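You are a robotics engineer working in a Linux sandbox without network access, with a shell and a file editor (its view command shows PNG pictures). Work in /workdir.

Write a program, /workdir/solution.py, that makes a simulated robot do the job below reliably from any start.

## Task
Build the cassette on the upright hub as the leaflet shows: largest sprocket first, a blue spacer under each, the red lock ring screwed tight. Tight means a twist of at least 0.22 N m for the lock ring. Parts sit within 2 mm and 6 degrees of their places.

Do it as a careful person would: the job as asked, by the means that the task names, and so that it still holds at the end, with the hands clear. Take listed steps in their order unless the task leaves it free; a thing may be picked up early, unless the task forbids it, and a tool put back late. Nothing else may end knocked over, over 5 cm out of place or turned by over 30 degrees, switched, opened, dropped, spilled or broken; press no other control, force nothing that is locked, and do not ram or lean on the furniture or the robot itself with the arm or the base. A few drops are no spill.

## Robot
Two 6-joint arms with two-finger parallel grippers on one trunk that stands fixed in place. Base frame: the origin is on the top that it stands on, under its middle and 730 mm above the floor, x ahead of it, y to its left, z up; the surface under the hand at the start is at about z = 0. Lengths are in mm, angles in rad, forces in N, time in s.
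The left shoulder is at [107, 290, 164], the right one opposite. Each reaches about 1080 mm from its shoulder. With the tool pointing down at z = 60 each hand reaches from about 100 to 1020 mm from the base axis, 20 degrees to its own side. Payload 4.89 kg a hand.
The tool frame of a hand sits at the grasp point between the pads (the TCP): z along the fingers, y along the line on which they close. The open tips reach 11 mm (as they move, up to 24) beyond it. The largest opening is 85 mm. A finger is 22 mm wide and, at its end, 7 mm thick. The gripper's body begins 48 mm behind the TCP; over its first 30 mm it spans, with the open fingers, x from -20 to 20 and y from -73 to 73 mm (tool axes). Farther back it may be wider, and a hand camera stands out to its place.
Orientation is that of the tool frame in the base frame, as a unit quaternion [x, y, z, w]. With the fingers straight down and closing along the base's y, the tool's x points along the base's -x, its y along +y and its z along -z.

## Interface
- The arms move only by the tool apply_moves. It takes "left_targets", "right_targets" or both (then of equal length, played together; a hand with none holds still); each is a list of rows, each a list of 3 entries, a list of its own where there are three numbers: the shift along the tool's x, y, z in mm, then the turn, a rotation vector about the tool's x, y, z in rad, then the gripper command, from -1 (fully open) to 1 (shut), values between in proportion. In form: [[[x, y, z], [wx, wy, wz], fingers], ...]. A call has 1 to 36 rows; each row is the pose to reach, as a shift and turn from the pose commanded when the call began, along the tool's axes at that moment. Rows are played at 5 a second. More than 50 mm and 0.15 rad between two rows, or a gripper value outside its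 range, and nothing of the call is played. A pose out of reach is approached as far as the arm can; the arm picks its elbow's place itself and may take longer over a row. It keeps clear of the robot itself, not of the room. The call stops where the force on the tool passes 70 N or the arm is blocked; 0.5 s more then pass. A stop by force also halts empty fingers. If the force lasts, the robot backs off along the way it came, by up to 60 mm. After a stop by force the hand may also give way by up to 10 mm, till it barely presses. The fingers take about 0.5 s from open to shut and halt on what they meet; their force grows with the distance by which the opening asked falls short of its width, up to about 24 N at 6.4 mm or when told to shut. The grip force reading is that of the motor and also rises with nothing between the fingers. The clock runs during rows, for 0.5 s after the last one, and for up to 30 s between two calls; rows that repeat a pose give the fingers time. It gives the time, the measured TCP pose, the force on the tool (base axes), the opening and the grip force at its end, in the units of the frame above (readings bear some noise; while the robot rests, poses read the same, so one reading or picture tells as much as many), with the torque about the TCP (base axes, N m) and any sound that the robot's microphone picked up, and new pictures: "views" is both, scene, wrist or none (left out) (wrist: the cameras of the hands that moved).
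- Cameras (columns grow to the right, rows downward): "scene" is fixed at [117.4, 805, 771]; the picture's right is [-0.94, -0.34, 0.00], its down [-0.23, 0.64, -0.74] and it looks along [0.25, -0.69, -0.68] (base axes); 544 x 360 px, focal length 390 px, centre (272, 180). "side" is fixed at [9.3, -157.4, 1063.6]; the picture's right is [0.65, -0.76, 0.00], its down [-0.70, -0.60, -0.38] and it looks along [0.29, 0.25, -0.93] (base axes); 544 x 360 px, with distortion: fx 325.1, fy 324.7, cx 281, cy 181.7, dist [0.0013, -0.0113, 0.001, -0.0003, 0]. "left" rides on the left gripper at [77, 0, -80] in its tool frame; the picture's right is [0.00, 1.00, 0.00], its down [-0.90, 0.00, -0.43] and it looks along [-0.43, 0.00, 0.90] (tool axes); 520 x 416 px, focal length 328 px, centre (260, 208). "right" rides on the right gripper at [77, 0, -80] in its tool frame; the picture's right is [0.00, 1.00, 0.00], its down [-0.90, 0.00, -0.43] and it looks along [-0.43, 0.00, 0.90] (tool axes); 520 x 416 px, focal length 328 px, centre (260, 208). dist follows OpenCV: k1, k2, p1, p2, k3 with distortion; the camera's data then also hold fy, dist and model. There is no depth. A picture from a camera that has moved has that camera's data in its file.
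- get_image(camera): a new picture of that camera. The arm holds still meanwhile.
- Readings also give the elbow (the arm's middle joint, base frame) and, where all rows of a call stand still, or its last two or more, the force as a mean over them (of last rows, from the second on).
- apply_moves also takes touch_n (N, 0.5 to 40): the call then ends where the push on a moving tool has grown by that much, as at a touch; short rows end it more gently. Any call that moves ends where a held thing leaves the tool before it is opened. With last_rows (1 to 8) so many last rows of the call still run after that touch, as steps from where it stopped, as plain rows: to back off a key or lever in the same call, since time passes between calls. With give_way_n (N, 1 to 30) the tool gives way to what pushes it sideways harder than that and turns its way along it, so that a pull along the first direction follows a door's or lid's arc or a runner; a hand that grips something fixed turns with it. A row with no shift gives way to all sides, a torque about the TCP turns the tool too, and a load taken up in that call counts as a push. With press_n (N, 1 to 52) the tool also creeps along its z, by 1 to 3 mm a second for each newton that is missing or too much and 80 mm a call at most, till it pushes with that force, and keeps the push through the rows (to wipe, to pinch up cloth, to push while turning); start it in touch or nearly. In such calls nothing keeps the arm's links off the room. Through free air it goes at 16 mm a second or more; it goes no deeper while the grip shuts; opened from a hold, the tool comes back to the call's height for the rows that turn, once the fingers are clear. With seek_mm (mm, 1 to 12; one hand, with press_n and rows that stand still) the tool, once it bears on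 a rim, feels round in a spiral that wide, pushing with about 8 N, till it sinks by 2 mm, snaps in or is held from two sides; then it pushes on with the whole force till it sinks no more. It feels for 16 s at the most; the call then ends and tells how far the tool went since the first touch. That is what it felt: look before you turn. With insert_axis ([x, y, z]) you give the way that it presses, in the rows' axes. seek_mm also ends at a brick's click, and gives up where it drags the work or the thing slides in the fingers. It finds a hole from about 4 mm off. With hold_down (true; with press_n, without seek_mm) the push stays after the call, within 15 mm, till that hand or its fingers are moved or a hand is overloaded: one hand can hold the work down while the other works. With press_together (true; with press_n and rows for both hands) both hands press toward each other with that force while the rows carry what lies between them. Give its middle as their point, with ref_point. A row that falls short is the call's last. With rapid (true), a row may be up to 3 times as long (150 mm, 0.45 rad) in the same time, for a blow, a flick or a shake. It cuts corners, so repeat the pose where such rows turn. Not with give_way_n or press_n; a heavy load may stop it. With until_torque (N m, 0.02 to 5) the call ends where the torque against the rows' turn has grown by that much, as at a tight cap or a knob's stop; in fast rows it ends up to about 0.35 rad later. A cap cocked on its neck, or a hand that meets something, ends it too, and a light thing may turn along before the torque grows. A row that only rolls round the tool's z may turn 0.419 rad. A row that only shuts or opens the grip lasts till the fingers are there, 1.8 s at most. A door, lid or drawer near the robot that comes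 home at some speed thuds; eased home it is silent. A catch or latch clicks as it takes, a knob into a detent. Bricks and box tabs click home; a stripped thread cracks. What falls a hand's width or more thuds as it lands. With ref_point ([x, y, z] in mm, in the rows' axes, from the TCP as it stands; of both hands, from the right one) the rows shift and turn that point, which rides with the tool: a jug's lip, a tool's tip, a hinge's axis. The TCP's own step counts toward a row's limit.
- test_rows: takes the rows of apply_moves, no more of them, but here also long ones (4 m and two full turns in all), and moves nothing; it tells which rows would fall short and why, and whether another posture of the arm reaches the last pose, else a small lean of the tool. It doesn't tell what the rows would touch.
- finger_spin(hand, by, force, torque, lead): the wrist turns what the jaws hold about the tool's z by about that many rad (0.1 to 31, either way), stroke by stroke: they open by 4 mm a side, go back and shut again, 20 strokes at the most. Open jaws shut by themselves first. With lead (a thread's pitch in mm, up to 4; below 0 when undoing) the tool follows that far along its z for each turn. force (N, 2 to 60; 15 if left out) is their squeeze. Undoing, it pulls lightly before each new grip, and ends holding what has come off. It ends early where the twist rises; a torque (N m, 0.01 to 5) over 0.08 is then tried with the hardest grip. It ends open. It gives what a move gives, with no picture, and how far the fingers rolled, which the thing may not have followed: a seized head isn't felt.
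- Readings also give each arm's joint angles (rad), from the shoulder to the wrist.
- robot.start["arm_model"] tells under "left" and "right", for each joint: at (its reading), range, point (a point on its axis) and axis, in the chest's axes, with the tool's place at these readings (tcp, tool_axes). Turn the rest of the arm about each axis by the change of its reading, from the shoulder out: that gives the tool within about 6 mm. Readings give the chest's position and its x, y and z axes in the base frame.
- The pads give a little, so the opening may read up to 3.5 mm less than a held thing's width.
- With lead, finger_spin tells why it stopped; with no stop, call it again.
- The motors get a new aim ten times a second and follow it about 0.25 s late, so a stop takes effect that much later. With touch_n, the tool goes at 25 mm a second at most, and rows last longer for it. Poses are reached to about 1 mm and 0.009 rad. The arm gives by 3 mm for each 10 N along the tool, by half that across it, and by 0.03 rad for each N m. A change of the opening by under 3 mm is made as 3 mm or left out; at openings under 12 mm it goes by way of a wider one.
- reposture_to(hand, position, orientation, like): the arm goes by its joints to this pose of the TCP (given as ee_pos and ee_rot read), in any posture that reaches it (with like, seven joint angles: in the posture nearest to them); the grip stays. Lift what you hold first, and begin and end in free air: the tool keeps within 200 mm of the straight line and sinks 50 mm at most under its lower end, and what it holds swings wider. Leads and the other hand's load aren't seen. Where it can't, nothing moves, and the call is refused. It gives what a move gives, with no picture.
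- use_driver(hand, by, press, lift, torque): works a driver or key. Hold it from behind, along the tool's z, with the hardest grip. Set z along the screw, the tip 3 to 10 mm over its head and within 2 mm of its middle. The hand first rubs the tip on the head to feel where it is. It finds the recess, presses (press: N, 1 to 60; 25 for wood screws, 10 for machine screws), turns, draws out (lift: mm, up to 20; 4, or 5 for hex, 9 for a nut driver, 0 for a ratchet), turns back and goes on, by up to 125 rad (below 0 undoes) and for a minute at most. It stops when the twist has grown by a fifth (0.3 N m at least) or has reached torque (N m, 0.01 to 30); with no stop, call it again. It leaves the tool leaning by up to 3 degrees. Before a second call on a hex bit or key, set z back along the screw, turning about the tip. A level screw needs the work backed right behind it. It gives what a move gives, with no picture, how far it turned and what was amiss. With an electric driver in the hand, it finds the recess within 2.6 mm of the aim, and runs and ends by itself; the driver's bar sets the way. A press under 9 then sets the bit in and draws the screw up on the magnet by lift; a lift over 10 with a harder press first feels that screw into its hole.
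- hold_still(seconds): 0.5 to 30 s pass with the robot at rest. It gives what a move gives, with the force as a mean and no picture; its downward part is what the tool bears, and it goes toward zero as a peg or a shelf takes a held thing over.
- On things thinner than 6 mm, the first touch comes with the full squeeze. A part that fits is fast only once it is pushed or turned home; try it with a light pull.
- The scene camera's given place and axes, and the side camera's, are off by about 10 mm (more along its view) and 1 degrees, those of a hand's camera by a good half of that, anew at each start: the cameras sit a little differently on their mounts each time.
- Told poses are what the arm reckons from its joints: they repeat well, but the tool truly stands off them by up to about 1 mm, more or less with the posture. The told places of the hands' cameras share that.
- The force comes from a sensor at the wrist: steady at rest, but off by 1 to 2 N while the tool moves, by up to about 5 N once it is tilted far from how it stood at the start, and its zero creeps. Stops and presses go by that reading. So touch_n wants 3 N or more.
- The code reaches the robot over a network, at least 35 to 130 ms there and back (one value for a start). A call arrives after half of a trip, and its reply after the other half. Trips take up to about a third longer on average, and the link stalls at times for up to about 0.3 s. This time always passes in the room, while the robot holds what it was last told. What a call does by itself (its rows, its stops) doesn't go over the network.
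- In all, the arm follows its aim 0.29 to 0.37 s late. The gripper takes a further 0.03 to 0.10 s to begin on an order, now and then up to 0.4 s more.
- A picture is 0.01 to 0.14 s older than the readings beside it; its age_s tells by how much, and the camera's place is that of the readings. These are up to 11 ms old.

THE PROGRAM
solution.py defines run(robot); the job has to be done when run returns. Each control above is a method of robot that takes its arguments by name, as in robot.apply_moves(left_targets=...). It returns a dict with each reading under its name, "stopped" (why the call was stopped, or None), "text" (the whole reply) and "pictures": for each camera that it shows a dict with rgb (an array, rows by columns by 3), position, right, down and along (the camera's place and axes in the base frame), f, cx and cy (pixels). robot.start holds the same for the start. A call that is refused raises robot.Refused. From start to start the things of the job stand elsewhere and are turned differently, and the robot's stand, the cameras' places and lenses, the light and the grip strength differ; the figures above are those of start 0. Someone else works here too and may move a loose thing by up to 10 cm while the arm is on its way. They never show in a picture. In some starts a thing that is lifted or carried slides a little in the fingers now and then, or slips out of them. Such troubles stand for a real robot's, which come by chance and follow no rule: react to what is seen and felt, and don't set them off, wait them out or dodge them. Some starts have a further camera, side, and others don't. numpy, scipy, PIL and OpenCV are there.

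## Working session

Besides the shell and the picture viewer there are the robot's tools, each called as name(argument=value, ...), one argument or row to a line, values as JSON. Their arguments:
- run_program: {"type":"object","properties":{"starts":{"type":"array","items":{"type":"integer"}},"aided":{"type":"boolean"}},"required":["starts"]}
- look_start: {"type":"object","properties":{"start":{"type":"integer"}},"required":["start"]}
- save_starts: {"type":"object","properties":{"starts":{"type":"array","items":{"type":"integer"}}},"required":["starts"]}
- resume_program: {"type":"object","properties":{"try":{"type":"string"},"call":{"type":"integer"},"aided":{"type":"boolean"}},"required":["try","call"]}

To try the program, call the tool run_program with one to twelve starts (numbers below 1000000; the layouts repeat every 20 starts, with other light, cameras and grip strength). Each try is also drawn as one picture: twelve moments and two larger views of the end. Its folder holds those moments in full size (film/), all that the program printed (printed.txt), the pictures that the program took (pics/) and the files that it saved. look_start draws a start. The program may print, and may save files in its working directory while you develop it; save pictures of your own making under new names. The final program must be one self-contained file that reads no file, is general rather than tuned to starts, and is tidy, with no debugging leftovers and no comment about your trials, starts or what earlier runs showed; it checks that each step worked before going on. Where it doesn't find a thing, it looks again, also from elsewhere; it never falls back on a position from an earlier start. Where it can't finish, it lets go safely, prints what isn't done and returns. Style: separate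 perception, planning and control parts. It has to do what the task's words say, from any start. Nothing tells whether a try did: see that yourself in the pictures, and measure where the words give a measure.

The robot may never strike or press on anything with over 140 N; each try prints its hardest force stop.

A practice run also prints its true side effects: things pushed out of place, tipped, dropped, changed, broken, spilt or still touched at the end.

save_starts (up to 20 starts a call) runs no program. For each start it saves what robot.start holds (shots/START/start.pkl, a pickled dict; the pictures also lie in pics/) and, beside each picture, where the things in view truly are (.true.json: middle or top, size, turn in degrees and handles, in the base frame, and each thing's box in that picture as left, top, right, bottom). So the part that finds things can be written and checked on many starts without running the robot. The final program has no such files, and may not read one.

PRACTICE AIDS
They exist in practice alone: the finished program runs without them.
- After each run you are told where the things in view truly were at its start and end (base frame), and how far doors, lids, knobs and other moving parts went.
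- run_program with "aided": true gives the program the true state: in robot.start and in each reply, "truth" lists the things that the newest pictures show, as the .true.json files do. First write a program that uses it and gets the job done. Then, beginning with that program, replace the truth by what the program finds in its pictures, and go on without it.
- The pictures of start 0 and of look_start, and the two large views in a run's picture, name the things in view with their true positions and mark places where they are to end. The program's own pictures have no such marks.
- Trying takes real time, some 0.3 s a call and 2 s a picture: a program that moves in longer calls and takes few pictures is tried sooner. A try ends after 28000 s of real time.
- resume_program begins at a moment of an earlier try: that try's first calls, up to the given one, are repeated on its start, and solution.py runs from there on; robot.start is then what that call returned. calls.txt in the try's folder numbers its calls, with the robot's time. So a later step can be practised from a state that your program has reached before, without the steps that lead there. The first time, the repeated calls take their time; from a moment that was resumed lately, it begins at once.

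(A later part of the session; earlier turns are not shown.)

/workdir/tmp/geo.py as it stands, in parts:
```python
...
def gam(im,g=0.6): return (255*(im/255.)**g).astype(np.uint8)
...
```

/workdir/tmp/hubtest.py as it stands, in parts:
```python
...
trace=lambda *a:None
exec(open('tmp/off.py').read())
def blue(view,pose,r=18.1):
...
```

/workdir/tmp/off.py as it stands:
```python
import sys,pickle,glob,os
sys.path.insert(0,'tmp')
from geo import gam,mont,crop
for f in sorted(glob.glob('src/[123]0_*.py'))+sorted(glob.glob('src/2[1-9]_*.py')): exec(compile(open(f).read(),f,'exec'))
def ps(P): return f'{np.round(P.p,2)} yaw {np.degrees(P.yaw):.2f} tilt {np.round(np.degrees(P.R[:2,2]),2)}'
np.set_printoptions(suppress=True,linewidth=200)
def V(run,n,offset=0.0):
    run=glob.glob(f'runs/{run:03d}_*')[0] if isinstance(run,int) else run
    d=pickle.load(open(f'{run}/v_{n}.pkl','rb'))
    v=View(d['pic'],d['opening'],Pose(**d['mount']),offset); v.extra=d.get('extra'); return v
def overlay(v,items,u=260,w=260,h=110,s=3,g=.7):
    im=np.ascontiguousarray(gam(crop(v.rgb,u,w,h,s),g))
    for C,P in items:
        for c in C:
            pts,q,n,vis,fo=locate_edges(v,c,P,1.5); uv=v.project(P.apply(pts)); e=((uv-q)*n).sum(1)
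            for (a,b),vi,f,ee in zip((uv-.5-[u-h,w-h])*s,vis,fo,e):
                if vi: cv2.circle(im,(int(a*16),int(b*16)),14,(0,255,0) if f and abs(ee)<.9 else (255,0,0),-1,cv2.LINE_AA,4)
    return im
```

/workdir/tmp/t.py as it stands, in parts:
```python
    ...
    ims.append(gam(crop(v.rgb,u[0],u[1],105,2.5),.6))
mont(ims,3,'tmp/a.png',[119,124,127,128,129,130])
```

run_program(
  starts=[30,31,32,33,34,28],
)

```text
start 30: the program ran to its end; ended at 2306 s after 1861 calls; force stops 0; side effects: none; picture: runs/043_start30/film.png
truly, at the start (base frame, mm): cassette spacer middle [220.0, 235.0, 26.0], turned -90.0 degrees; eighteen tooth sprocket middle [417.0, -40.0, 25.0], turned -90.0 degrees; cassette spacer middle [220.0, 325.0, 26.0], turned -90.0 degrees; seventeen tooth sprocket middle [213.0, -145.0, 25.0], turned -73.0 degrees; cassette spacer middle [220.0, 415.0, 26.0], turned -90.0 degrees; sixteen tooth sprocket middle [417.0, -250.0, 25.0], turned -56.0 degrees; cassette spacer middle [315.0, 235.0, 26.0], turned -90.0 degrees; fifteen tooth sprocket middle [315.0, -145.0, 25.0], turned -39.0 degrees; cassette spacer middle [315.0, 325.0, 26.0], turned -90.0 degrees; fourteen tooth sprocket middle [417.0, -145.0, 25.0], turned -22.0 degrees; cassette spacer middle [315.0, 415.0, 26.0], turned -90.0 degrees; thirteen tooth sprocket middle [213.0, -40.0, 25.0], turned -5.0 degrees; cassette spacer middle [410.0, 235.0, 26.0], turned -90.0 degrees; twelve tooth sprocket middle [315.0, -250.0, 25.0], turned 12.0 degrees; cassette spacer middle [410.0, 325.0, 26.0], turned -90.0 degrees; eleven tooth sprocket middle [315.0, -40.0, 25.0], turned 29.0 degrees
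truly, at the end (base frame, mm): cassette spacer middle [335.0, 95.0, 102.0], turned -100.0 degrees; eighteen tooth sprocket middle [335.0, 95.0, 100.0], turned -90.0 degrees; cassette spacer middle [335.0, 95.0, 107.0], turned -100.0 degrees; seventeen tooth sprocket middle [335.0, 95.0, 105.0], turned -90.0 degrees; sixteen tooth sprocket middle [335.0, 95.0, 109.0], turned -91.0 degrees; cassette spacer middle [335.0, 95.0, 112.0], turned -101.0 degrees; fifteen tooth sprocket middle [335.0, 95.0, 114.0], turned -90.0 degrees; cassette spacer middle [335.0, 95.0, 121.0], turned -100.0 degrees; fourteen tooth sprocket middle [335.0, 95.0, 119.0], turned -90.0 degrees; cassette spacer middle [335.0, 95.0, 117.0], turned -180.0 degrees; thirteen tooth sprocket middle [335.0, 95.0, 124.0], turned -90.0 degrees; cassette spacer middle [335.0, 95.0, 131.0], turned -21.0 degrees; twelve tooth sprocket middle [335.0, 95.0, 129.0], turned 30.0 degrees; cassette spacer middle [335.0, 95.0, 126.0], turned -31.0 degrees; eleven tooth sprocket middle [337.0, 97.0, 134.0], turned -92.0 degrees; lock ring middle [493.0, 146.0, 17.0], turned 87.0 degrees
Trying again: the 15-tooth sprocket is not in the fingers as it was.
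Trying again: the 14-tooth sprocket is not in the fingers as it was.
The fingers missed the 14-tooth sprocket.
The fingers missed the 14-tooth sprocket.
The fingers missed the 14-tooth sprocket.
The fingers missed the 14-tooth sprocket.
Trying again: the spacer is not in the fingers as it was.
Trying again: the spacer is not in the fingers as it was.
Trying again: the 11-tooth sprocket is not where it was.
Trying again: the 11-tooth sprocket is not in the fingers as it was.
Trying again: the lock ring is not in the fingers as it was.
Trying again: something is in the way to the lock ring.
Trying again: something is in the way to the lock ring.
Trying again: something is in the way to the lock ring.
Trying again: something is in the way to the lock ring.
Trying again: something is in the way to the lock ring.
Trying again: something is in the way to the lock ring.
Trying again: something is in the way to the lock ring.
Trying again: something is in the way to the lock ring.
Trying again: something is in the way to the lock ring.
Trying again: something is in the way to the lock ring.
Trying again: something is in the way to the lock ring.
Trying again: something is in the way to the lock ring.
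Trying again: something is in the way to the lock ring.
Not done (the lock ring would not go on): not on the hub: lock ring; the lock ring is not known to be tight.

start 31: the program ran to its end; ended at 2521 s after 1631 calls; force stops 0; side effects: none; picture: runs/043_start31/film.png
truly, at the start (base frame, mm): cassette spacer middle [220.0, 235.0, 26.0], turned -90.0 degrees; eighteen tooth sprocket middle [417.0, -40.0, 25.0], turned -90.0 degrees; cassette spacer middle [220.0, 325.0, 26.0], turned -90.0 degrees; cassette spacer middle [220.0, 415.0, 26.0], turned -90.0 degrees; sixteen tooth sprocket middle [417.0, -250.0, 25.0], turned -56.0 degrees; cassette spacer middle [315.0, 235.0, 26.0], turned -90.0 degrees; fifteen tooth sprocket middle [315.0, -145.0, 25.0], turned -39.0 degrees; cassette spacer middle [315.0, 325.0, 26.0], turned -90.0 degrees; fourteen tooth sprocket middle [417.0, -145.0, 25.0], turned -22.0 degrees; cassette spacer middle [315.0, 415.0, 26.0], turned -90.0 degrees; thirteen tooth sprocket middle [213.0, -40.0, 25.0], turned -5.0 degrees; cassette spacer middle [410.0, 235.0, 26.0], turned -90.0 degrees; twelve tooth sprocket middle [315.0, -250.0, 25.0], turned 12.0 degrees; cassette spacer middle [410.0, 325.0, 26.0], turned -90.0 degrees; eleven tooth sprocket middle [315.0, -40.0, 25.0], turned 29.0 degrees; lock ring middle [325.0, 464.0, 17.0], turned 96.0 degrees
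truly, at the end (base frame, mm): cassette spacer middle [335.0, 95.0, 97.0], turned -100.0 degrees; eighteen tooth sprocket middle [335.0, 95.0, 100.0], turned -90.0 degrees; cassette spacer middle [335.0, 95.0, 102.0], turned -100.0 degrees; seventeen tooth sprocket middle [335.0, 95.0, 105.0], turned -90.0 degrees; cassette spacer middle [335.0, 95.0, 107.0], turned -93.0 degrees; sixteen tooth sprocket middle [335.0, 95.0, 109.0], turned -91.0 degrees; cassette spacer middle [335.0, 95.0, 112.0], turned -101.0 degrees; fifteen tooth sprocket middle [335.0, 95.0, 114.0], turned -90.0 degrees; cassette spacer middle [335.0, 95.0, 122.0], turned 13.0 degrees; fourteen tooth sprocket middle [335.0, 95.0, 119.0], turned -90.0 degrees; cassette spacer middle [335.0, 95.0, 117.0], turned -100.0 degrees; thirteen tooth sprocket middle [355.0, 59.0, 27.0], turned 178.0 degrees; cassette spacer middle [410.0, 235.0, 26.0], turned -90.0 degrees; twelve tooth sprocket middle [315.0, -250.0, 25.0], turned 12.0 degrees; cassette spacer middle [410.0, 325.0, 26.0], turned -90.0 degrees; eleven tooth sprocket middle [315.0, -40.0, 25.0], turned 29.0 degrees
Trying again: the spacer is not in the fingers as it was.
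Trying again: the 13-tooth sprocket is not in the fingers as it was.
The fingers missed the 13-tooth sprocket.
The fingers missed the 13-tooth sprocket.
The fingers missed the 13-tooth sprocket.
The fingers missed the 13-tooth sprocket.
The fingers missed the 13-tooth sprocket.
The fingers missed the 13-tooth sprocket.
The fingers missed the 13-tooth sprocket.
The fingers missed the 13-tooth sprocket.
The fingers missed the 13-tooth sprocket.
Trying again: the 13-tooth sprocket is not where it was.
The fingers missed the 13-tooth sprocket.
The fingers missed the 13-tooth sprocket.
The fingers missed the 13-tooth sprocket.
Trying again: the 13-tooth sprocket is not where it was.
Trying again: no 13-tooth sprocket is to be seen.
The fingers missed the 13-tooth sprocket.
Trying again: the 13-tooth sprocket is not where it was.
The fingers missed the 13-tooth sprocket.
Trying again: the 13-tooth sprocket is not where it was.
Trying again: the 13-tooth sprocket is not where it was.
Trying again: no 13-tooth sprocket is to be seen.
Trying again: no 13-tooth sprocket is to be seen.
Trying again: no 13-tooth sprocket is to be seen.
Trying again: no 13-tooth sprocket is to be seen.
Trying again: no 13-tooth sprocket is to be seen.
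Trying again: something is in the way to the 13-tooth sprocket.
Trying again: no 13-tooth sprocket is to be seen.
Not done (the 13-tooth sprocket would not go on): not on the hub: 13-tooth sprocket, spacer, 12-tooth sprocket, spacer, 11-tooth sprocket, lock ring; the lock ring is not known to be tight.

start 32: the program ran to its end; ended at 1680 s after 1053 calls; force stops 0; side effects: none; picture: runs/043_start32/film.png
truly, at the start (base frame, mm): cassette spacer middle [220.0, 235.0, 26.0], turned -90.0 degrees; eighteen tooth sprocket middle [417.0, -40.0, 25.0], turned -90.0 degrees; cassette spacer middle [220.0, 325.0, 26.0], turned -90.0 degrees; seventeen tooth sprocket middle [213.0, -145.0, 25.0], turned -73.0 degrees; cassette spacer middle [220.0, 415.0, 26.0], turned -90.0 degrees; sixteen tooth sprocket middle [417.0, -250.0, 25.0], turned -56.0 degrees; cassette spacer middle [315.0, 235.0, 26.0], turned -90.0 degrees; fifteen tooth sprocket middle [315.0, -145.0, 25.0], turned -39.0 degrees; cassette spacer middle [315.0, 325.0, 26.0], turned -90.0 degrees; fourteen tooth sprocket middle [417.0, -145.0, 25.0], turned -22.0 degrees; cassette spacer middle [315.0, 415.0, 26.0], turned -90.0 degrees; thirteen tooth sprocket middle [213.0, -40.0, 25.0], turned -5.0 degrees; cassette spacer middle [410.0, 235.0, 26.0], turned -90.0 degrees; twelve tooth sprocket middle [315.0, -250.0, 25.0], turned 12.0 degrees; cassette spacer middle [410.0, 325.0, 26.0], turned -90.0 degrees; eleven tooth sprocket middle [315.0, -40.0, 25.0], turned 29.0 degrees
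truly, at the end (base frame, mm): cassette spacer middle [335.0, 95.0, 107.0], turned -100.0 degrees; eighteen tooth sprocket middle [335.0, 94.0, 100.0], turned -90.0 degrees; cassette spacer middle [335.0, 95.0, 97.0], turned -64.0 degrees; seventeen tooth sprocket middle [335.0, 94.0, 105.0], turned -90.0 degrees; cassette spacer middle [335.0, 95.0, 102.0], turned -100.0 degrees; sixteen tooth sprocket middle [335.0, 94.0, 109.0], turned -90.0 degrees; cassette spacer middle [335.0, 95.0, 117.0], turned -100.0 degrees; fifteen tooth sprocket middle [335.0, 94.0, 114.0], turned 30.0 degrees; cassette spacer middle [335.0, 95.0, 112.0], turned -99.0 degrees; fourteen tooth sprocket middle [335.0, 95.0, 119.0], turned -90.0 degrees; cassette spacer middle [335.0, 95.0, 126.0], turned -110.0 degrees; thirteen tooth sprocket middle [335.0, 94.0, 124.0], turned -90.0 degrees; cassette spacer middle [335.0, 95.0, 131.0], turned -100.0 degrees; twelve tooth sprocket middle [335.0, 95.0, 129.0], turned 29.0 degrees; cassette spacer middle [335.0, 95.0, 121.0], turned -101.0 degrees; eleven tooth sprocket middle [335.0, 95.0, 134.0], turned -92.0 degrees
Trying again: something is in the way to the spacer.
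Trying again: the spacer is not in the fingers as it was.
Trying again: the 15-tooth sprocket is not in the fingers as it was.
Trying again: the 14-tooth sprocket is not in the fingers as it was.
Trying again: the spacer is not in the fingers as it was.
Trying again: the 11-tooth sprocket is not where it was.
Trying again: the 11-tooth sprocket is not where it was.
Trying again: the 11-tooth sprocket is not in the fingers as it was.
The fingers missed the 11-tooth sprocket.
Trying again: the lock ring is not in the fingers as it was.
The cassette is built and the lock ring is tight.

start 33: the program ran to its end; ended at 2547 s after 1608 calls; force stops 0; side effects: none; picture: runs/043_start33/film.png
truly, at the start (base frame, mm): cassette spacer middle [220.0, 235.0, 26.0], turned -90.0 degrees; eighteen tooth sprocket middle [417.0, -40.0, 25.0], turned -90.0 degrees; cassette spacer middle [220.0, 325.0, 26.0], turned -90.0 degrees; seventeen tooth sprocket middle [213.0, -145.0, 25.0], turned -73.0 degrees; cassette spacer middle [220.0, 415.0, 26.0], turned -90.0 degrees; sixteen tooth sprocket middle [417.0, -250.0, 25.0], turned -56.0 degrees; cassette spacer middle [315.0, 235.0, 26.0], turned -90.0 degrees; fifteen tooth sprocket middle [315.0, -145.0, 25.0], turned -39.0 degrees; cassette spacer middle [315.0, 325.0, 26.0], turned -90.0 degrees; fourteen tooth sprocket middle [417.0, -145.0, 25.0], turned -22.0 degrees; cassette spacer middle [315.0, 415.0, 26.0], turned -90.0 degrees; thirteen tooth sprocket middle [213.0, -40.0, 25.0], turned -5.0 degrees; cassette spacer middle [410.0, 235.0, 26.0], turned -90.0 degrees; twelve tooth sprocket middle [315.0, -250.0, 25.0], turned 12.0 degrees; cassette spacer middle [410.0, 325.0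, 26.0], turned -90.0 degrees; eleven tooth sprocket middle [315.0, -40.0, 25.0], turned 29.0 degrees
truly, at the end (base frame, mm): cassette spacer middle [335.0, 95.0, 107.0], turned -100.0 degrees; eighteen tooth sprocket middle [335.0, 95.0, 100.0], turned -90.0 degrees; cassette spacer middle [335.0, 95.0, 102.0], turned -100.0 degrees; seventeen tooth sprocket middle [335.0, 95.0, 105.0], turned -90.0 degrees; cassette spacer middle [335.0, 95.0, 97.0], turned -101.0 degrees; sixteen tooth sprocket middle [335.0, 95.0, 109.0], turned -90.0 degrees; cassette spacer middle [335.0, 95.0, 122.0], turned -102.0 degrees; fifteen tooth sprocket middle [335.0, 95.0, 114.0], turned -90.0 degrees; cassette spacer middle [335.0, 95.0, 112.0], turned -100.0 degrees; fourteen tooth sprocket middle [335.0, 95.0, 119.0], turned -91.0 degrees; cassette spacer middle [335.0, 95.0, 117.0], turned -115.0 degrees; thirteen tooth sprocket middle [359.0, 58.0, 27.0], turned -178.0 degrees; cassette spacer middle [410.0, 235.0, 26.0], turned -90.0 degrees; twelve tooth sprocket middle [315.0, -250.0, 25.0], turned 12.0 degrees; cassette spacer middle [410.0, 325.0, 26.0], turned -90.0 degrees; eleven tooth sprocket middle [314.0, -40.0, 25.0], turned 30.0 degrees
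Trying again: the spacer is not in the fingers as it was.
Trying again: the 15-tooth sprocket is not in the fingers as it was.
Trying again: the 13-tooth sprocket is not in the fingers as it was.
The fingers missed the 13-tooth sprocket.
The fingers missed the 13-tooth sprocket.
The fingers missed the 13-tooth sprocket.
The fingers missed the 13-tooth sprocket.
The fingers missed the 13-tooth sprocket.
The fingers missed the 13-tooth sprocket.
Trying again: the 13-tooth sprocket is not where it was.
The fingers missed the 13-tooth sprocket.
Trying again: the 13-tooth sprocket is not where it was.
Trying again: no 13-tooth sprocket is to be seen.
Trying again: no 13-tooth sprocket is to be seen.
Trying again: the 13-tooth sprocket is not where it was.
The fingers missed the 13-tooth sprocket.
Trying again: something is in the way to the 13-tooth sprocket.
Trying again: no 13-tooth sprocket is to be seen.
Trying again: no 13-tooth sprocket is to be seen.
Trying again: the 13-tooth sprocket is not where it was.
Trying again: no 13-tooth sprocket is to be seen.
The fingers missed the 13-tooth sprocket.
The fingers missed the 13-tooth sprocket.
Trying again: the 13-tooth sprocket is not where it was.
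Trying again: no 13-tooth sprocket is to be seen.
Trying again: no 13-tooth sprocket is to be seen.
Not done (the 13-tooth sprocket would not go on): not on the hub: 13-tooth sprocket, spacer, 12-tooth sprocket, spacer, 11-tooth sprocket, lock ring; the lock ring is not known to be tight.

start 34: the program ran to its end; ended at 2538 s after 1867 calls; force stops 0; side effects: none; picture: runs/043_start34/film.png
truly, at the start (base frame, mm): cassette spacer middle [220.0, 235.0, 26.0], turned -90.0 degrees; eighteen tooth sprocket middle [417.0, -40.0, 25.0], turned -90.0 degrees; cassette spacer middle [220.0, 325.0, 26.0], turned -90.0 degrees; seventeen tooth sprocket middle [213.0, -145.0, 25.0], turned -73.0 degrees; cassette spacer middle [220.0, 415.0, 26.0], turned -90.0 degrees; sixteen tooth sprocket middle [417.0, -250.0, 25.0], turned -56.0 degrees; cassette spacer middle [315.0, 235.0, 26.0], turned -90.0 degrees; fifteen tooth sprocket middle [315.0, -145.0, 25.0], turned -39.0 degrees; cassette spacer middle [315.0, 325.0, 26.0], turned -90.0 degrees; fourteen tooth sprocket middle [417.0, -145.0, 25.0], turned -22.0 degrees; cassette spacer middle [315.0, 415.0, 26.0], turned -90.0 degrees; thirteen tooth sprocket middle [213.0, -40.0, 25.0], turned -5.0 degrees; cassette spacer middle [410.0, 235.0, 26.0], turned -90.0 degrees; twelve tooth sprocket middle [315.0, -250.0, 25.0], turned 12.0 degrees; cassette spacer middle [410.0, 325.0, 26.0], turned -90.0 degrees; eleven tooth sprocket middle [315.0, -40.0, 25.0], turned 29.0 degrees
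truly, at the end (base frame, mm): cassette spacer middle [335.0, 95.0, 107.0], turned -100.0 degrees; eighteen tooth sprocket middle [335.0, 95.0, 100.0], turned -91.0 degrees; cassette spacer middle [335.0, 95.0, 102.0], turned -61.0 degrees; seventeen tooth sprocket middle [335.0, 95.0, 105.0], turned -91.0 degrees; cassette spacer middle [335.0, 95.0, 97.0], turned -100.0 degrees; sixteen tooth sprocket middle [335.0, 95.0, 109.0], turned -90.0 degrees; cassette spacer middle [335.0, 95.0, 117.0], turned -100.0 degrees; fifteen tooth sprocket middle [335.0, 95.0, 114.0], turned -90.0 degrees; cassette spacer middle [335.0, 95.0, 131.0], turned -46.0 degrees; fourteen tooth sprocket middle [335.0, 95.0, 119.0], turned -90.0 degrees; cassette spacer middle [335.0, 95.0, 112.0], turned -99.0 degrees; thirteen tooth sprocket middle [335.0, 95.0, 124.0], turned -90.0 degrees; cassette spacer middle [335.0, 95.0, 126.0], turned -99.0 degrees; twelve tooth sprocket middle [335.0, 95.0, 129.0], turned 31.0 degrees; cassette spacer middle [335.0, 95.0, 121.0], turned -100.0 degrees; eleven tooth sprocket middle [343.0, 99.0, 134.0], turned -89.0 degrees
Trying again: the 15-tooth sprocket is not in the fingers as it was.
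Trying again: the spacer is not in the fingers as it was.
The fingers missed the spacer.
The fingers missed the spacer.
The fingers missed the spacer.
The fingers missed the spacer.
Trying again: the left hand did not get through (stopped in row 6 (left hand): the held thing left the tool; the commanded pose is now the measured one).
Trying again: the spacer is not in the fingers as it was.
Trying again: the 12-tooth sprocket is not in the fingers as it was.
The fingers missed the 12-tooth sprocket.
The fingers missed the 12-tooth sprocket.
The fingers missed the 12-tooth sprocket.
The fingers missed the 12-tooth sprocket.
The fingers missed the 12-tooth sprocket.
The fingers missed the 12-tooth sprocket.
The fingers missed the spacer.
The fingers missed the spacer.
The fingers missed the spacer.
Trying again: the 11-tooth sprocket is not in the fingers as it was.
The fingers missed the 11-tooth sprocket.
The fingers missed the 11-tooth sprocket.
The fingers missed the 11-tooth sprocket.
The fingers missed the 11-tooth sprocket.
The fingers missed the 11-tooth sprocket.
The fingers missed the 11-tooth sprocket.
The fingers missed the 11-tooth sprocket.
The fingers missed the 11-tooth sprocket.
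Trying again: the right hand did not get through (stopped in row 2 (right hand): the held thing left the tool; the commanded pose is now the measured one).
Trying again: no 11-tooth sprocket is to be seen.
Trying again: no 11-tooth sprocket is to be seen.
Trying again: no 11-tooth sprocket is to be seen.
Trying again: no 11-tooth sprocket is to be seen.
Trying again: no 11-tooth sprocket is to be seen.
Trying again: no 11-tooth sprocket is to be seen.
Trying again: no 11-tooth sprocket is to be seen.
Trying again: no 11-tooth sprocket is to be seen.
Trying again: no 11-tooth sprocket is to be seen.
Trying again: no 11-tooth sprocket is to be seen.
Trying again: no 11-tooth sprocket is to be seen.
Trying again: no 11-tooth sprocket is to be seen.
Not done (the 11-tooth sprocket would not go on): not on the hub: 11-tooth sprocket, lock ring; the lock ring is not known to be tight.

start 28: the program ran to its end; ended at 1639 s after 927 calls; force stops 0; side effects: none; picture: runs/043_start28/film.png
truly, at the start (base frame, mm): cassette spacer middle [270.0, 185.0, 26.0], turned -90.0 degrees; eighteen tooth sprocket middle [467.0, -90.0, 25.0], turned -90.0 degrees; cassette spacer middle [270.0, 275.0, 26.0], turned -90.0 degrees; seventeen tooth sprocket middle [263.0, -195.0, 25.0], turned -73.0 degrees; cassette spacer middle [270.0, 365.0, 26.0], turned -90.0 degrees; sixteen tooth sprocket middle [467.0, -300.0, 25.0], turned -56.0 degrees; cassette spacer middle [365.0, 185.0, 26.0], turned -90.0 degrees; fifteen tooth sprocket middle [365.0, -195.0, 25.0], turned -39.0 degrees; cassette spacer middle [365.0, 275.0, 26.0], turned -90.0 degrees; fourteen tooth sprocket middle [467.0, -195.0, 25.0], turned -22.0 degrees; cassette spacer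 middle [365.0, 365.0, 26.0], turned -90.0 degrees; thirteen tooth sprocket middle [263.0, -90.0, 25.0], turned -5.0 degrees; cassette spacer middle [460.0, 185.0, 26.0], turned -90.0 degrees; twelve tooth sprocket middle [365.0, -300.0, 25.0], turned 12.0 degrees; cassette spacer middle [460.0, 275.0, 26.0], turned -90.0 degrees; eleven tooth sprocket middle [365.0, -90.0, 25.0], turned 29.0 degrees
truly, at the end (base frame, mm): cassette spacer middle [385.0, 45.0, 107.0], turned -99.0 degrees; eighteen tooth sprocket middle [385.0, 45.0, 100.0], turned -90.0 degrees; cassette spacer middle [385.0, 45.0, 102.0], turned -100.0 degrees; seventeen tooth sprocket middle [385.0, 45.0, 105.0], turned -90.0 degrees; cassette spacer middle [385.0, 45.0, 97.0], turned -100.0 degrees; sixteen tooth sprocket middle [385.0, 45.0, 109.0], turned -89.0 degrees; cassette spacer middle [385.0, 45.0, 117.0], turned -99.0 degrees; fifteen tooth sprocket middle [385.0, 45.0, 114.0], turned 150.0 degrees; cassette spacer middle [385.0, 45.0, 112.0], turned -99.0 degrees; fourteen tooth sprocket middle [385.0, 45.0, 119.0], turned -89.0 degrees; cassette spacer middle [385.0, 45.0, 126.0], turned 26.0 degrees; thirteen tooth sprocket middle [385.0, 45.0, 124.0], turned -91.0 degrees; cassette spacer middle [385.0, 45.0, 131.0], turned -28.0 degrees; twelve tooth sprocket middle [385.0, 45.0, 129.0], turned 29.0 degrees; cassette spacer middle [385.0, 45.0, 121.0], turned -100.0 degrees; eleven tooth sprocket middle [385.0, 45.0, 134.0], turned -92.0 degrees
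Trying again: the spacer is not in the fingers as it was.
Trying again: the 15-tooth sprocket is not in the fingers as it was.
Trying again: the 15-tooth sprocket is not in the fingers as it was.
The fingers missed the 15-tooth sprocket.
The fingers missed the 15-tooth sprocket.
The fingers missed the 15-tooth sprocket.
The fingers missed the 15-tooth sprocket.
Trying again: the 14-tooth sprocket is not in the fingers as it was.
Trying again: the spacer is not in the fingers as it was.
Trying again: the 13-tooth sprocket is not in the fingers as it was.
Trying again: the spacer is not in the fingers as it was.
Trying again: the left hand did not get through (stopped in row 2 (left hand): the held thing left the tool; the commanded pose is now the measured one).
The cassette is built and the lock ring is tight.
```

```bash
cd /workdir; for s in 30 31 32 33 34 28; do grep -h DROP runs/043_start$s/trace.txt | cut -c1-70 | tr '\n' ';'; echo; done; echo; grep -E "#16" runs/043_start30/trace.txt | grep -v "hub \[" | cut -c1-150 | sed -n 1,22p; echo; grep -E "#11" runs/043_start31/trace.txt | grep -E "pick|grip|stop|TROUB|survey" | cut -c1-140 | sed -n 1,36p
```

```text
[451 #7 v54] DROP 15-tooth sprocket [335.  95. 175.] 74.8;[665 #9 v82] DROP 14-tooth sprocket [385.  72. 186.] 53.6;[1007 #12 v124] DROP spacer [407. 291. 194.] 34.0;[1158 #14 v145] DROP spacer [397. 145. 192.] 34.0;[1269 #15 v166] DROP 11-tooth sprocket [335.  95. 178.] 58.8;[1358 #16 v182] DROP lock ring [391.  85. 199.] 35.6;
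[493 #8 v59] DROP spacer [371. 145. 191.] 34.0;[696 #11 v85] DROP 13-tooth sprocket [377.  59. 187.] 53.2;
[481 #6 v58] DROP spacer [359. 217. 191.] 33.5;[597 #7 v74] DROP 15-tooth sprocket [384.  73. 184.] 57.7;[800 #9 v101] DROP 14-tooth sprocket [394.   6. 188.] 53.6;[917 #10 v117] DROP spacer [364. 207. 194.] 36.9;[1295 #15 v180] DROP 11-tooth sprocket [346.  35. 189.] 45.0;[1430 #16 v200] DROP lock ring [334.  95. 186.] 49.9;
[428 #6 v50] DROP spacer [335.  94. 181.] 50.8;[538 #7 v66] DROP 15-tooth sprocket [345. -52. 190.] 58.1;[778 #11 v97] DROP 13-tooth sprocket [376.  59. 187.] 53.1;
[474 #7 v55] DROP 15-tooth sprocket [345. -52. 190.] 57.6;[589 #8 v71] DROP spacer [380. 115. 190.] 33.6;[997 #12 v120] DROP spacer [382. 125. 194.] 36.9;[1106 #13 v136] DROP 12-tooth sprocket [368.   1. 188.] 45.6;[1467 #15 v177] DROP 11-tooth sprocket [340.   2. 192.] 41.6;
[390 #6 v49] DROP spacer [432.  68. 190.] 34.1;[504 #7 v65] DROP 15-tooth sprocket [435.  23. 184.] 58.0;[816 #9 v101] DROP 14-tooth sprocket [438.   0. 185.] 53.6;[979 #10 v123] DROP spacer [382.  46. 184.] 50.7;[1083 #11 v139] DROP 13-tooth sprocket [304. -65. 193.] 49.7;[1189 #12 v155] DROP spacer [456. 155. 194.] 34.1;

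[1334 #16 v180] survey left False lo[317 465  23]
[1337 #16 v181] side up 0.97 0.88
[1345 #16 v182] side up 0.96 0.69
[1345 #16 v182] pick lock ring [317.7, 464.9, 21.5] y0.1 t[0.0, 0.0] hand 0 0.0
[1349 #16 v182] stop left [319.4, 464.8, 41.6] y-0.3 t[-0.3, 0.5] [ 0.1 -0.6  1.7] stopped in row 6 (left hand): the force on the tool changed by as m
[1351 #16 v182] grip 39.6 bite 2.5 [ 0.  -0.5  0.3] [-1.7 -0.1 -2.8]
[1358 #16 v182] DROP lock ring [391.  85. 199.] 35.6
[1361 #16 v183] TROUBLE the lock ring is not in the fingers as it was
[1376 #16 v188] survey left False
[1384 #16 v191] survey right False
[1398 #16 v197] survey left True lo[488 146  19]
[1406 #16 v198] side up 1.0 0.62
[1415 #16 v198] stop left [460.5, 147.3, 41.6] y-168.0 t[-33.6, 6.3] [ 0.8  2.8 -1.2] stopped in row 5 (left hand): the force on the tool changed by a
[1415 #16 v198] TROUBLE something is in the way to the lock ring
[1432 #16 v202] survey left False
[1440 #16 v205] survey right False
[1455 #16 v211] survey left True lo[488 146  19]
[1462 #16 v212] side up 1.0 0.62
[1471 #16 v212] stop left [459.0, 148.1, 44.1] y-162.0 t[-33.8, 8.6] [1.2 0.9 0.1] stopped in row 5 (left hand): the force on the tool changed by as m
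[1471 #16 v212] TROUBLE something is in the way to the lock ring
[1488 #16 v216] survey left False lo[489 145  18]
[1496 #16 v219] survey right False

[683 #11 v85] pick 13-tooth sprocket [212.8, -40.2, 25.0] y-5.1 t[0.0, 0.0] hand 43 0.0
[688 #11 v85] grip 56.8 bite 2.9 [ 0.1 -0.4  0.4] [-0.2  0.8 -1.5]
[698 #11 v86] TROUBLE the 13-tooth sprocket is not in the fingers as it was
[714 #11 v91] survey right False 12[ 315 -250   26] 11[315 -40  26] 13[366  50  28]
[736 #11 v93] pick 13-tooth sprocket [365.7, 50.2, 26.3] y-179.8 t[0.0, 0.0] hand 104 0.22
[738 #11 v93] stop right [366.7, 46.2, 46.0] y104.3 t[3.1, -11.9] [0.1 0.  1.5] stopped in row 8 (right hand): the force on the tool changed
[746 #11 v93] grip 54.8 bite 0.7 [-1.1 -0.7  4.5] [-1.1 -0.2 -6.7]
[762 #11 v95] pick 13-tooth sprocket [365.5, 50.7, 26.6] y-179.6 t[0.0, 0.0] hand 132 0.22
[765 #11 v95] stop right [368.5, 48.3, 45.9] y131.8 t[8.5, -9.3] [-0.9 -0.3  1.4] stopped in row 8 (right hand): the force on the tool chang
[772 #11 v95] grip 55.2 bite 1.1 [-1.2 -0.7  4.2] [-0.8 -0.1 -6.3]
[787 #11 v97] pick 13-tooth sprocket [366.0, 50.2, 27.2] y-179.8 t[0.0, 0.0] hand 111 0.22
[790 #11 v97] stop right [367.4, 46.5, 45.9] y110.8 t[4.5, -11.9] [ 0.1 -0.3  0.8] stopped in row 8 (right hand): the force on the tool chan
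[793 #11 v97] grip 54.5 bite 1.4 [-1.8 -1.1  5.3] [-0.8  0.9 -5.9]
[808 #11 v99] pick 13-tooth sprocket [364.8, 50.3, 26.9] y180.0 t[0.0, 0.0] hand 118 0.22
[811 #11 v99] stop right [366.6, 46.9, 46.2] y117.6 t[5.4, -11.0] [-0.3 -0.6  1.2] stopped in row 7 (right hand): the force on the tool chan
[813 #11 v99] grip 54.5 bite 0.7 [-1.3 -0.3  4. ] [-0.9 -0.2 -6.2]
[829 #11 v101] pick 13-tooth sprocket [364.9, 50.7, 27.0] y179.9 t[0.0, 0.0] hand 125 0.22
[832 #11 v101] stop right [367.2, 47.9, 45.8] y124.4 t[7.3, -10.5] [ 0.2 -0.5  1.1] stopped in row 7 (right hand): the force on the tool cha
[834 #11 v101] grip 54.5 bite 1.2 [-1.4 -1.   5.6] [-1.5  0.7 -5.9]
[870 #11 v104] pick 13-tooth sprocket [364.2, 50.2, 27.1] y179.8 t[0.0, 0.0] hand 104 0.22
[873 #11 v104] stop right [365.5, 47.4, 45.7] y103.8 t[3.1, -11.9] [ 0.2 -0.5  1.1] stopped in row 6 (right hand): the force on the tool cha
[875 #11 v104] grip 55.2 bite 1.6 [-1.2 -0.8  4.4] [-1.6 -0.2 -5.6]
[915 #11 v107] pick 13-tooth sprocket [363.2, 50.2, 28.3] y179.6 t[0.0, 0.0] hand -35 0.55
[918 #11 v107] stop right [371.1, 44.5, 43.7] y-34.9 t[24.5, -17.2] [ 0.  -1.7  0.6] stopped in row 6 (right hand): the force on the tool ch
[926 #11 v107] grip 53.6 bite 5.5 [ -1.8 -13.1  14.4] [ 1.  -2.4 -7.4]
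[942 #11 v109] pick 13-tooth sprocket [356.2, 52.7, 28.0] y-179.4 t[0.0, 0.0] hand -41 0.55
[945 #11 v109] stop right [363.1, 46.8, 47.2] y-41.4 t[22.5, -19.9] [-0.3 -0.3  1.5] stopped in row 7 (right hand): the force on the tool ch
[948 #11 v109] grip 53.6 bite 2.0 [ 0.9 -0.7  5.6] [ 4.2 -0.1 -6.9]
[965 #11 v111] pick 13-tooth sprocket [353.8, 55.1, 27.5] y178.4 t[0.0, 0.0] hand -92 0.55
[968 #11 v111] stop right [353.1, 46.4, 47.1] y-91.3 t[-0.6, -29.9] [ 0.1 -0.5  1. ] stopped in row 8 (right hand): the force on the tool ch
[971 #11 v111] grip 53.6 bite 1.7 [-0.2 -1.6  5.8] [ 4.1 -0.3 -7.4]
[987 #11 v113] TROUBLE the 13-tooth sprocket is not where it was
[1001 #11 v117] survey right False 12[ 314 -250   26] 11[315 -39  25]
[1015 #11 v120] survey left False lo[325 464  21] sp[409 234  26] sp[410 324  26] 12[359  39   2]
[1044 #11 v126] survey right True 11[315 -40  26] 12[ 315 -250   26] 13[354  58  28]
[1079 #11 v128] pick 13-tooth sprocket [354.0, 58.7, 27.3] y177.7 t[0.0, 0.0] hand 115 0.4
```

```bash
cd /workdir; grep -E "#15" runs/043_start34/trace.txt | cut -c1-150 | sed -n '1,48p'
```

```text
[1454 #15 v177] pick 11-tooth sprocket [314.7, -38.5, 24.6] y26.4 t[0.0, 0.0] hand 67 0.0
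[1460 #15 v177] grip 48.8 bite 4.1 [-1.5  0.8  3.1] [ 0.5  0.6 -0.4]
[1467 #15 v177] DROP 11-tooth sprocket [340.   2. 192.] 41.6
[1470 #15 v178] TROUBLE the 11-tooth sprocket is not in the fingers as it was
[1478 #15 v180] hub [335.4, 94.9, 132.9] y-90.4 t[0.0, 0.0] [48 36 48 48 72] [48  8 48 18 30]
[1478 #15 v180] on hub [0.2, -0.4, 1.2] y-1.0 t[-0.2, -3.5] want 1.4 [[61 27]] [[19 17]]
[1478 #15 v180] on hub [-0.1, -0.7, 3.1] y-4.0 t[-0.6, 4.2] want 1.4 [[60 28]] [[26 22]]
[1478 #15 v180] on hub [0.6, -4.5, 0.8] y-0.2 t[0.1, 18.2] want 1.4 [[58 28]] [[32 21]]
[1487 #15 v183] survey right False 11[357 -32  12]
[1500 #15 v185] pick 11-tooth sprocket [357.6, -30.8, 12.4] y-44.5 t[0.0, 0.0] hand 29 0.0
[1503 #15 v185] stop right [356.5, -30.7, 31.9] y29.0 t[0.1, 0.1] [-2.   0.8  1. ] stopped in row 7 (right hand): the force on the tool changed by as 
[1505 #15 v185] grip 44.8 bite 0.2 [-2.3 -0.8  8.8] [ 0.3  0.4 -5.7]
[1522 #15 v187] pick 11-tooth sprocket [356.9, -28.9, 13.2] y-42.8 t[0.0, 0.0] hand 15 0.0
[1524 #15 v187] stop right [356.3, -28.8, 32.2] y14.3 t[-0.1, 0.5] [-1.3  0.6  0.6] stopped in row 7 (right hand): the force on the tool changed by as
[1527 #15 v187] grip 44.5 bite 0.7 [-2.4 -1.4  8.2] [ 0.2  0.2 -5.4]
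[1544 #15 v189] pick 11-tooth sprocket [357.3, -28.4, 13.0] y-41.5 t[0.0, 0.0] hand 48 0.0
[1546 #15 v189] stop right [356.3, -28.4, 31.9] y48.3 t[0.1, 0.0] [-1.6  1.3  0.6] stopped in row 7 (right hand): the force on the tool changed by as 
[1549 #15 v189] grip 42.8 bite 0.5 [-3.6  0.4  8.3] [-0.1  0.8 -5.9]
[1566 #15 v191] pick 11-tooth sprocket [356.9, -27.9, 13.1] y-41.7 t[0.0, 0.0] hand -1 0.0
[1568 #15 v191] stop right [355.8, -27.4, 31.9] y-0.8 t[0.0, 0.1] [-1.9  0.8  0.5] stopped in row 7 (right hand): the force on the tool changed by as 
[1571 #15 v191] grip 45.2 bite 1.0 [-2.6  3.9  7. ] [ 0.5  1.3 -5.1]
[1587 #15 v193] pick 11-tooth sprocket [357.3, -28.8, 12.8] y-42.0 t[0.0, 0.0] hand 24 0.0
[1590 #15 v193] stop right [356.9, -28.6, 32.0] y23.5 t[-0.0, 0.1] [-2.2  0.8  0.2] stopped in row 7 (right hand): the force on the tool changed by as
[1593 #15 v193] grip 44.5 bite -0.2 [-2.1 -0.3  7.4] [ 0.1  0.3 -5.5]
[1609 #15 v195] pick 11-tooth sprocket [356.3, -27.2, 13.0] y-42.4 t[0.0, 0.0] hand 39 0.0
[1612 #15 v195] stop right [355.3, -26.5, 31.9] y39.5 t[-0.0, 0.1] [-1.6  1.7  0.4] stopped in row 8 (right hand): the force on the tool changed by as
[1615 #15 v195] grip 44.1 bite -0.1 [-3.3 -0.9  9.1] [-0.1  0.8 -5.4]
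[1632 #15 v197] pick 11-tooth sprocket [355.4, -24.8, 13.3] y-41.9 t[0.0, 0.0] hand 7 0.0
[1634 #15 v197] stop right [355.5, -24.5, 32.0] y7.1 t[0.2, 0.1] [-2.3  0.4 -0.4] stopped in row 7 (right hand): the force on the tool changed by as m
[1638 #15 v197] grip 42.8 bite 1.3 [-2.4  4.1  8.7] [-0.1  1.5 -5.7]
[1654 #15 v199] pick 11-tooth sprocket [356.3, -26.7, 12.1] y-42.6 t[0.0, 0.0] hand -18 0.0
[1657 #15 v199] stop right [355.9, -26.3, 31.7] y-17.8 t[0.0, 0.1] [-2.   0.9  0.6] stopped in row 7 (right hand): the force on the tool changed by as
[1660 #15 v199] stop right [356.5, -25.9, 35.2] y-17.9 t[0.1, 0.5] [-1.9  1.6  1.4] stopped in row 2 (right hand): the held thing left the tool; the c
[1660 #15 v199] grip 45.6 bite 0.0 [-1.9  1.6  1.4] [ 0.   0.9 -6.3]
[1675 #15 v201] pick 11-tooth sprocket [356.8, -29.2, 12.9] y-43.1 t[0.0, 0.0] hand -10 0.0
[1678 #15 v201] stop right [356.4, -29.7, 31.9] y-10.2 t[0.0, 0.1] [-1.9  1.1  0.5] stopped in row 7 (right hand): the force on the tool changed by as
[1681 #15 v201] grip 48.8 bite 1.0 [-2.7  0.8  3.3] [-0.1 -0.3 -3.5]
[1685 #15 v202] held [-0.3, -0.0, -20.2] y-33.0 t[-0.1, 0.2]
[1685 #15 v202] hub [335.4, 94.9, 132.9] y-90.5 t[-0.1, -0.1] [30 60 48 48 72] [29 37 21 48 41]
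[1688 #15 v202] stop right [336.1, 94.8, 169.6] y-57.8 t[-0.1, -0.5] [-2.3  1.3 -0.5] stopped in row 2 (right hand): the held thing left the tool; the
[1688 #15 v202] TROUBLE the right hand did not get through (stopped in row 2 (right hand): the held thing left the tool; the commanded pose is now the
[1698 #15 v204] hub [335.4, 94.4, 132.9] y-90.4 t[-0.0, 0.0] [48 36 48 48 72] [48  8 48 21 23]
[1698 #15 v204] on hub [0.3, -0.6, 1.7] y1.2 t[2.2, -1.5] want 1.4 [[61 27]] [[30 11]]
[1698 #15 v204] on hub [-0.3, -0.1, 1.1] y1.1 t[2.4, 6.0] want 1.4 [[59 27]] [[29 14]]
[1698 #15 v204] on hub [4.6, 5.3, 1.0] y24.0 t[19.3, 4.1] want 1.4 [[60 28]] [[33 15]]
[1706 #15 v207] survey right False
[1715 #15 v210] survey left False lo[395 479  21]
[1733 #15 v216] survey right True
```

```bash
cd /workdir; cat > tmp/a.py <<'E'
trace=lambda *a:None
exec(open('tmp/off.py').read())
ims=[]
for s,n in ((30,197),(30,198),(31,92),(31,93),(31,113),(31,128),(34,203),(34,204),(33,150)):
    v=V(f'runs/043_start{s}',n); im=np.ascontiguousarray(gam(v.rgb,.7)); cv2.putText(im,f'{s}:{n}',(5,20),0,.6,(255,255,0),2); ims.append(im)
im=np.vstack([np.hstack(ims[k:k+3]) for k in (0,3,6)])
cv2.imwrite('tmp/a.png',im[...,::-1])
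E
python tmp/a.py; grep -E "#15|#16" runs/043_start30/trace.txt | grep -E "on hub|entry|DROP|held" | cut -c1-150 | head -12
```

```text
[1269 #15 v166] DROP 11-tooth sprocket [335.  95. 178.] 58.8
[1281 #15 v169] on hub [0.2, -0.3, 1.3] y-1.3 t[-1.5, -5.5] want 1.4 [[62 26]] [[16 19]]
[1281 #15 v169] on hub [-0.4, -0.1, 3.3] y0.5 t[2.7, -2.5] want 1.4 [[63 26]] [[28 22]]
[1281 #15 v169] on hub [0.4, -4.1, 1.0] y0.4 t[-0.1, 16.9] want 1.4 [[58 28]] [[33 18]]
[1314 #15 v175] held [0.6, 0.1, -21.1] y-106.3 t[-0.6, 0.4]
[1316 #15 v176] held [0.7, 0.0, -21.0] y-106.2 t[-0.4, 0.2]
[1321 #15 v176] entry -0.7 of -0.4 [0.3 0.7 0.1] -0.01
[1325 #15 v177] on hub [-0.1, 0.0, 0.4] y-0.3 t[0.0, -0.1] want 1.4 [[61 27]] [[59 27]]
[1358 #16 v182] DROP lock ring [391.  85. 199.] 35.6
[1368 #16 v185] on hub [0.1, -0.1, 6.3] y0.0 t[0.2, -1.3] want 7.4 [[72 57]] [[5 0]]
[1368 #16 v185] on hub [0.0, -0.4, 7.7] y-0.1 t[-2.0, -10.8] want 7.4 [[72 62]] [[4 2]]
[1368 #16 v185] on hub [5.1, -1.8, 13.0] y-0.4 t[17.4, -2.9] want 7.4 [[72 54]] [[2 2]]
```

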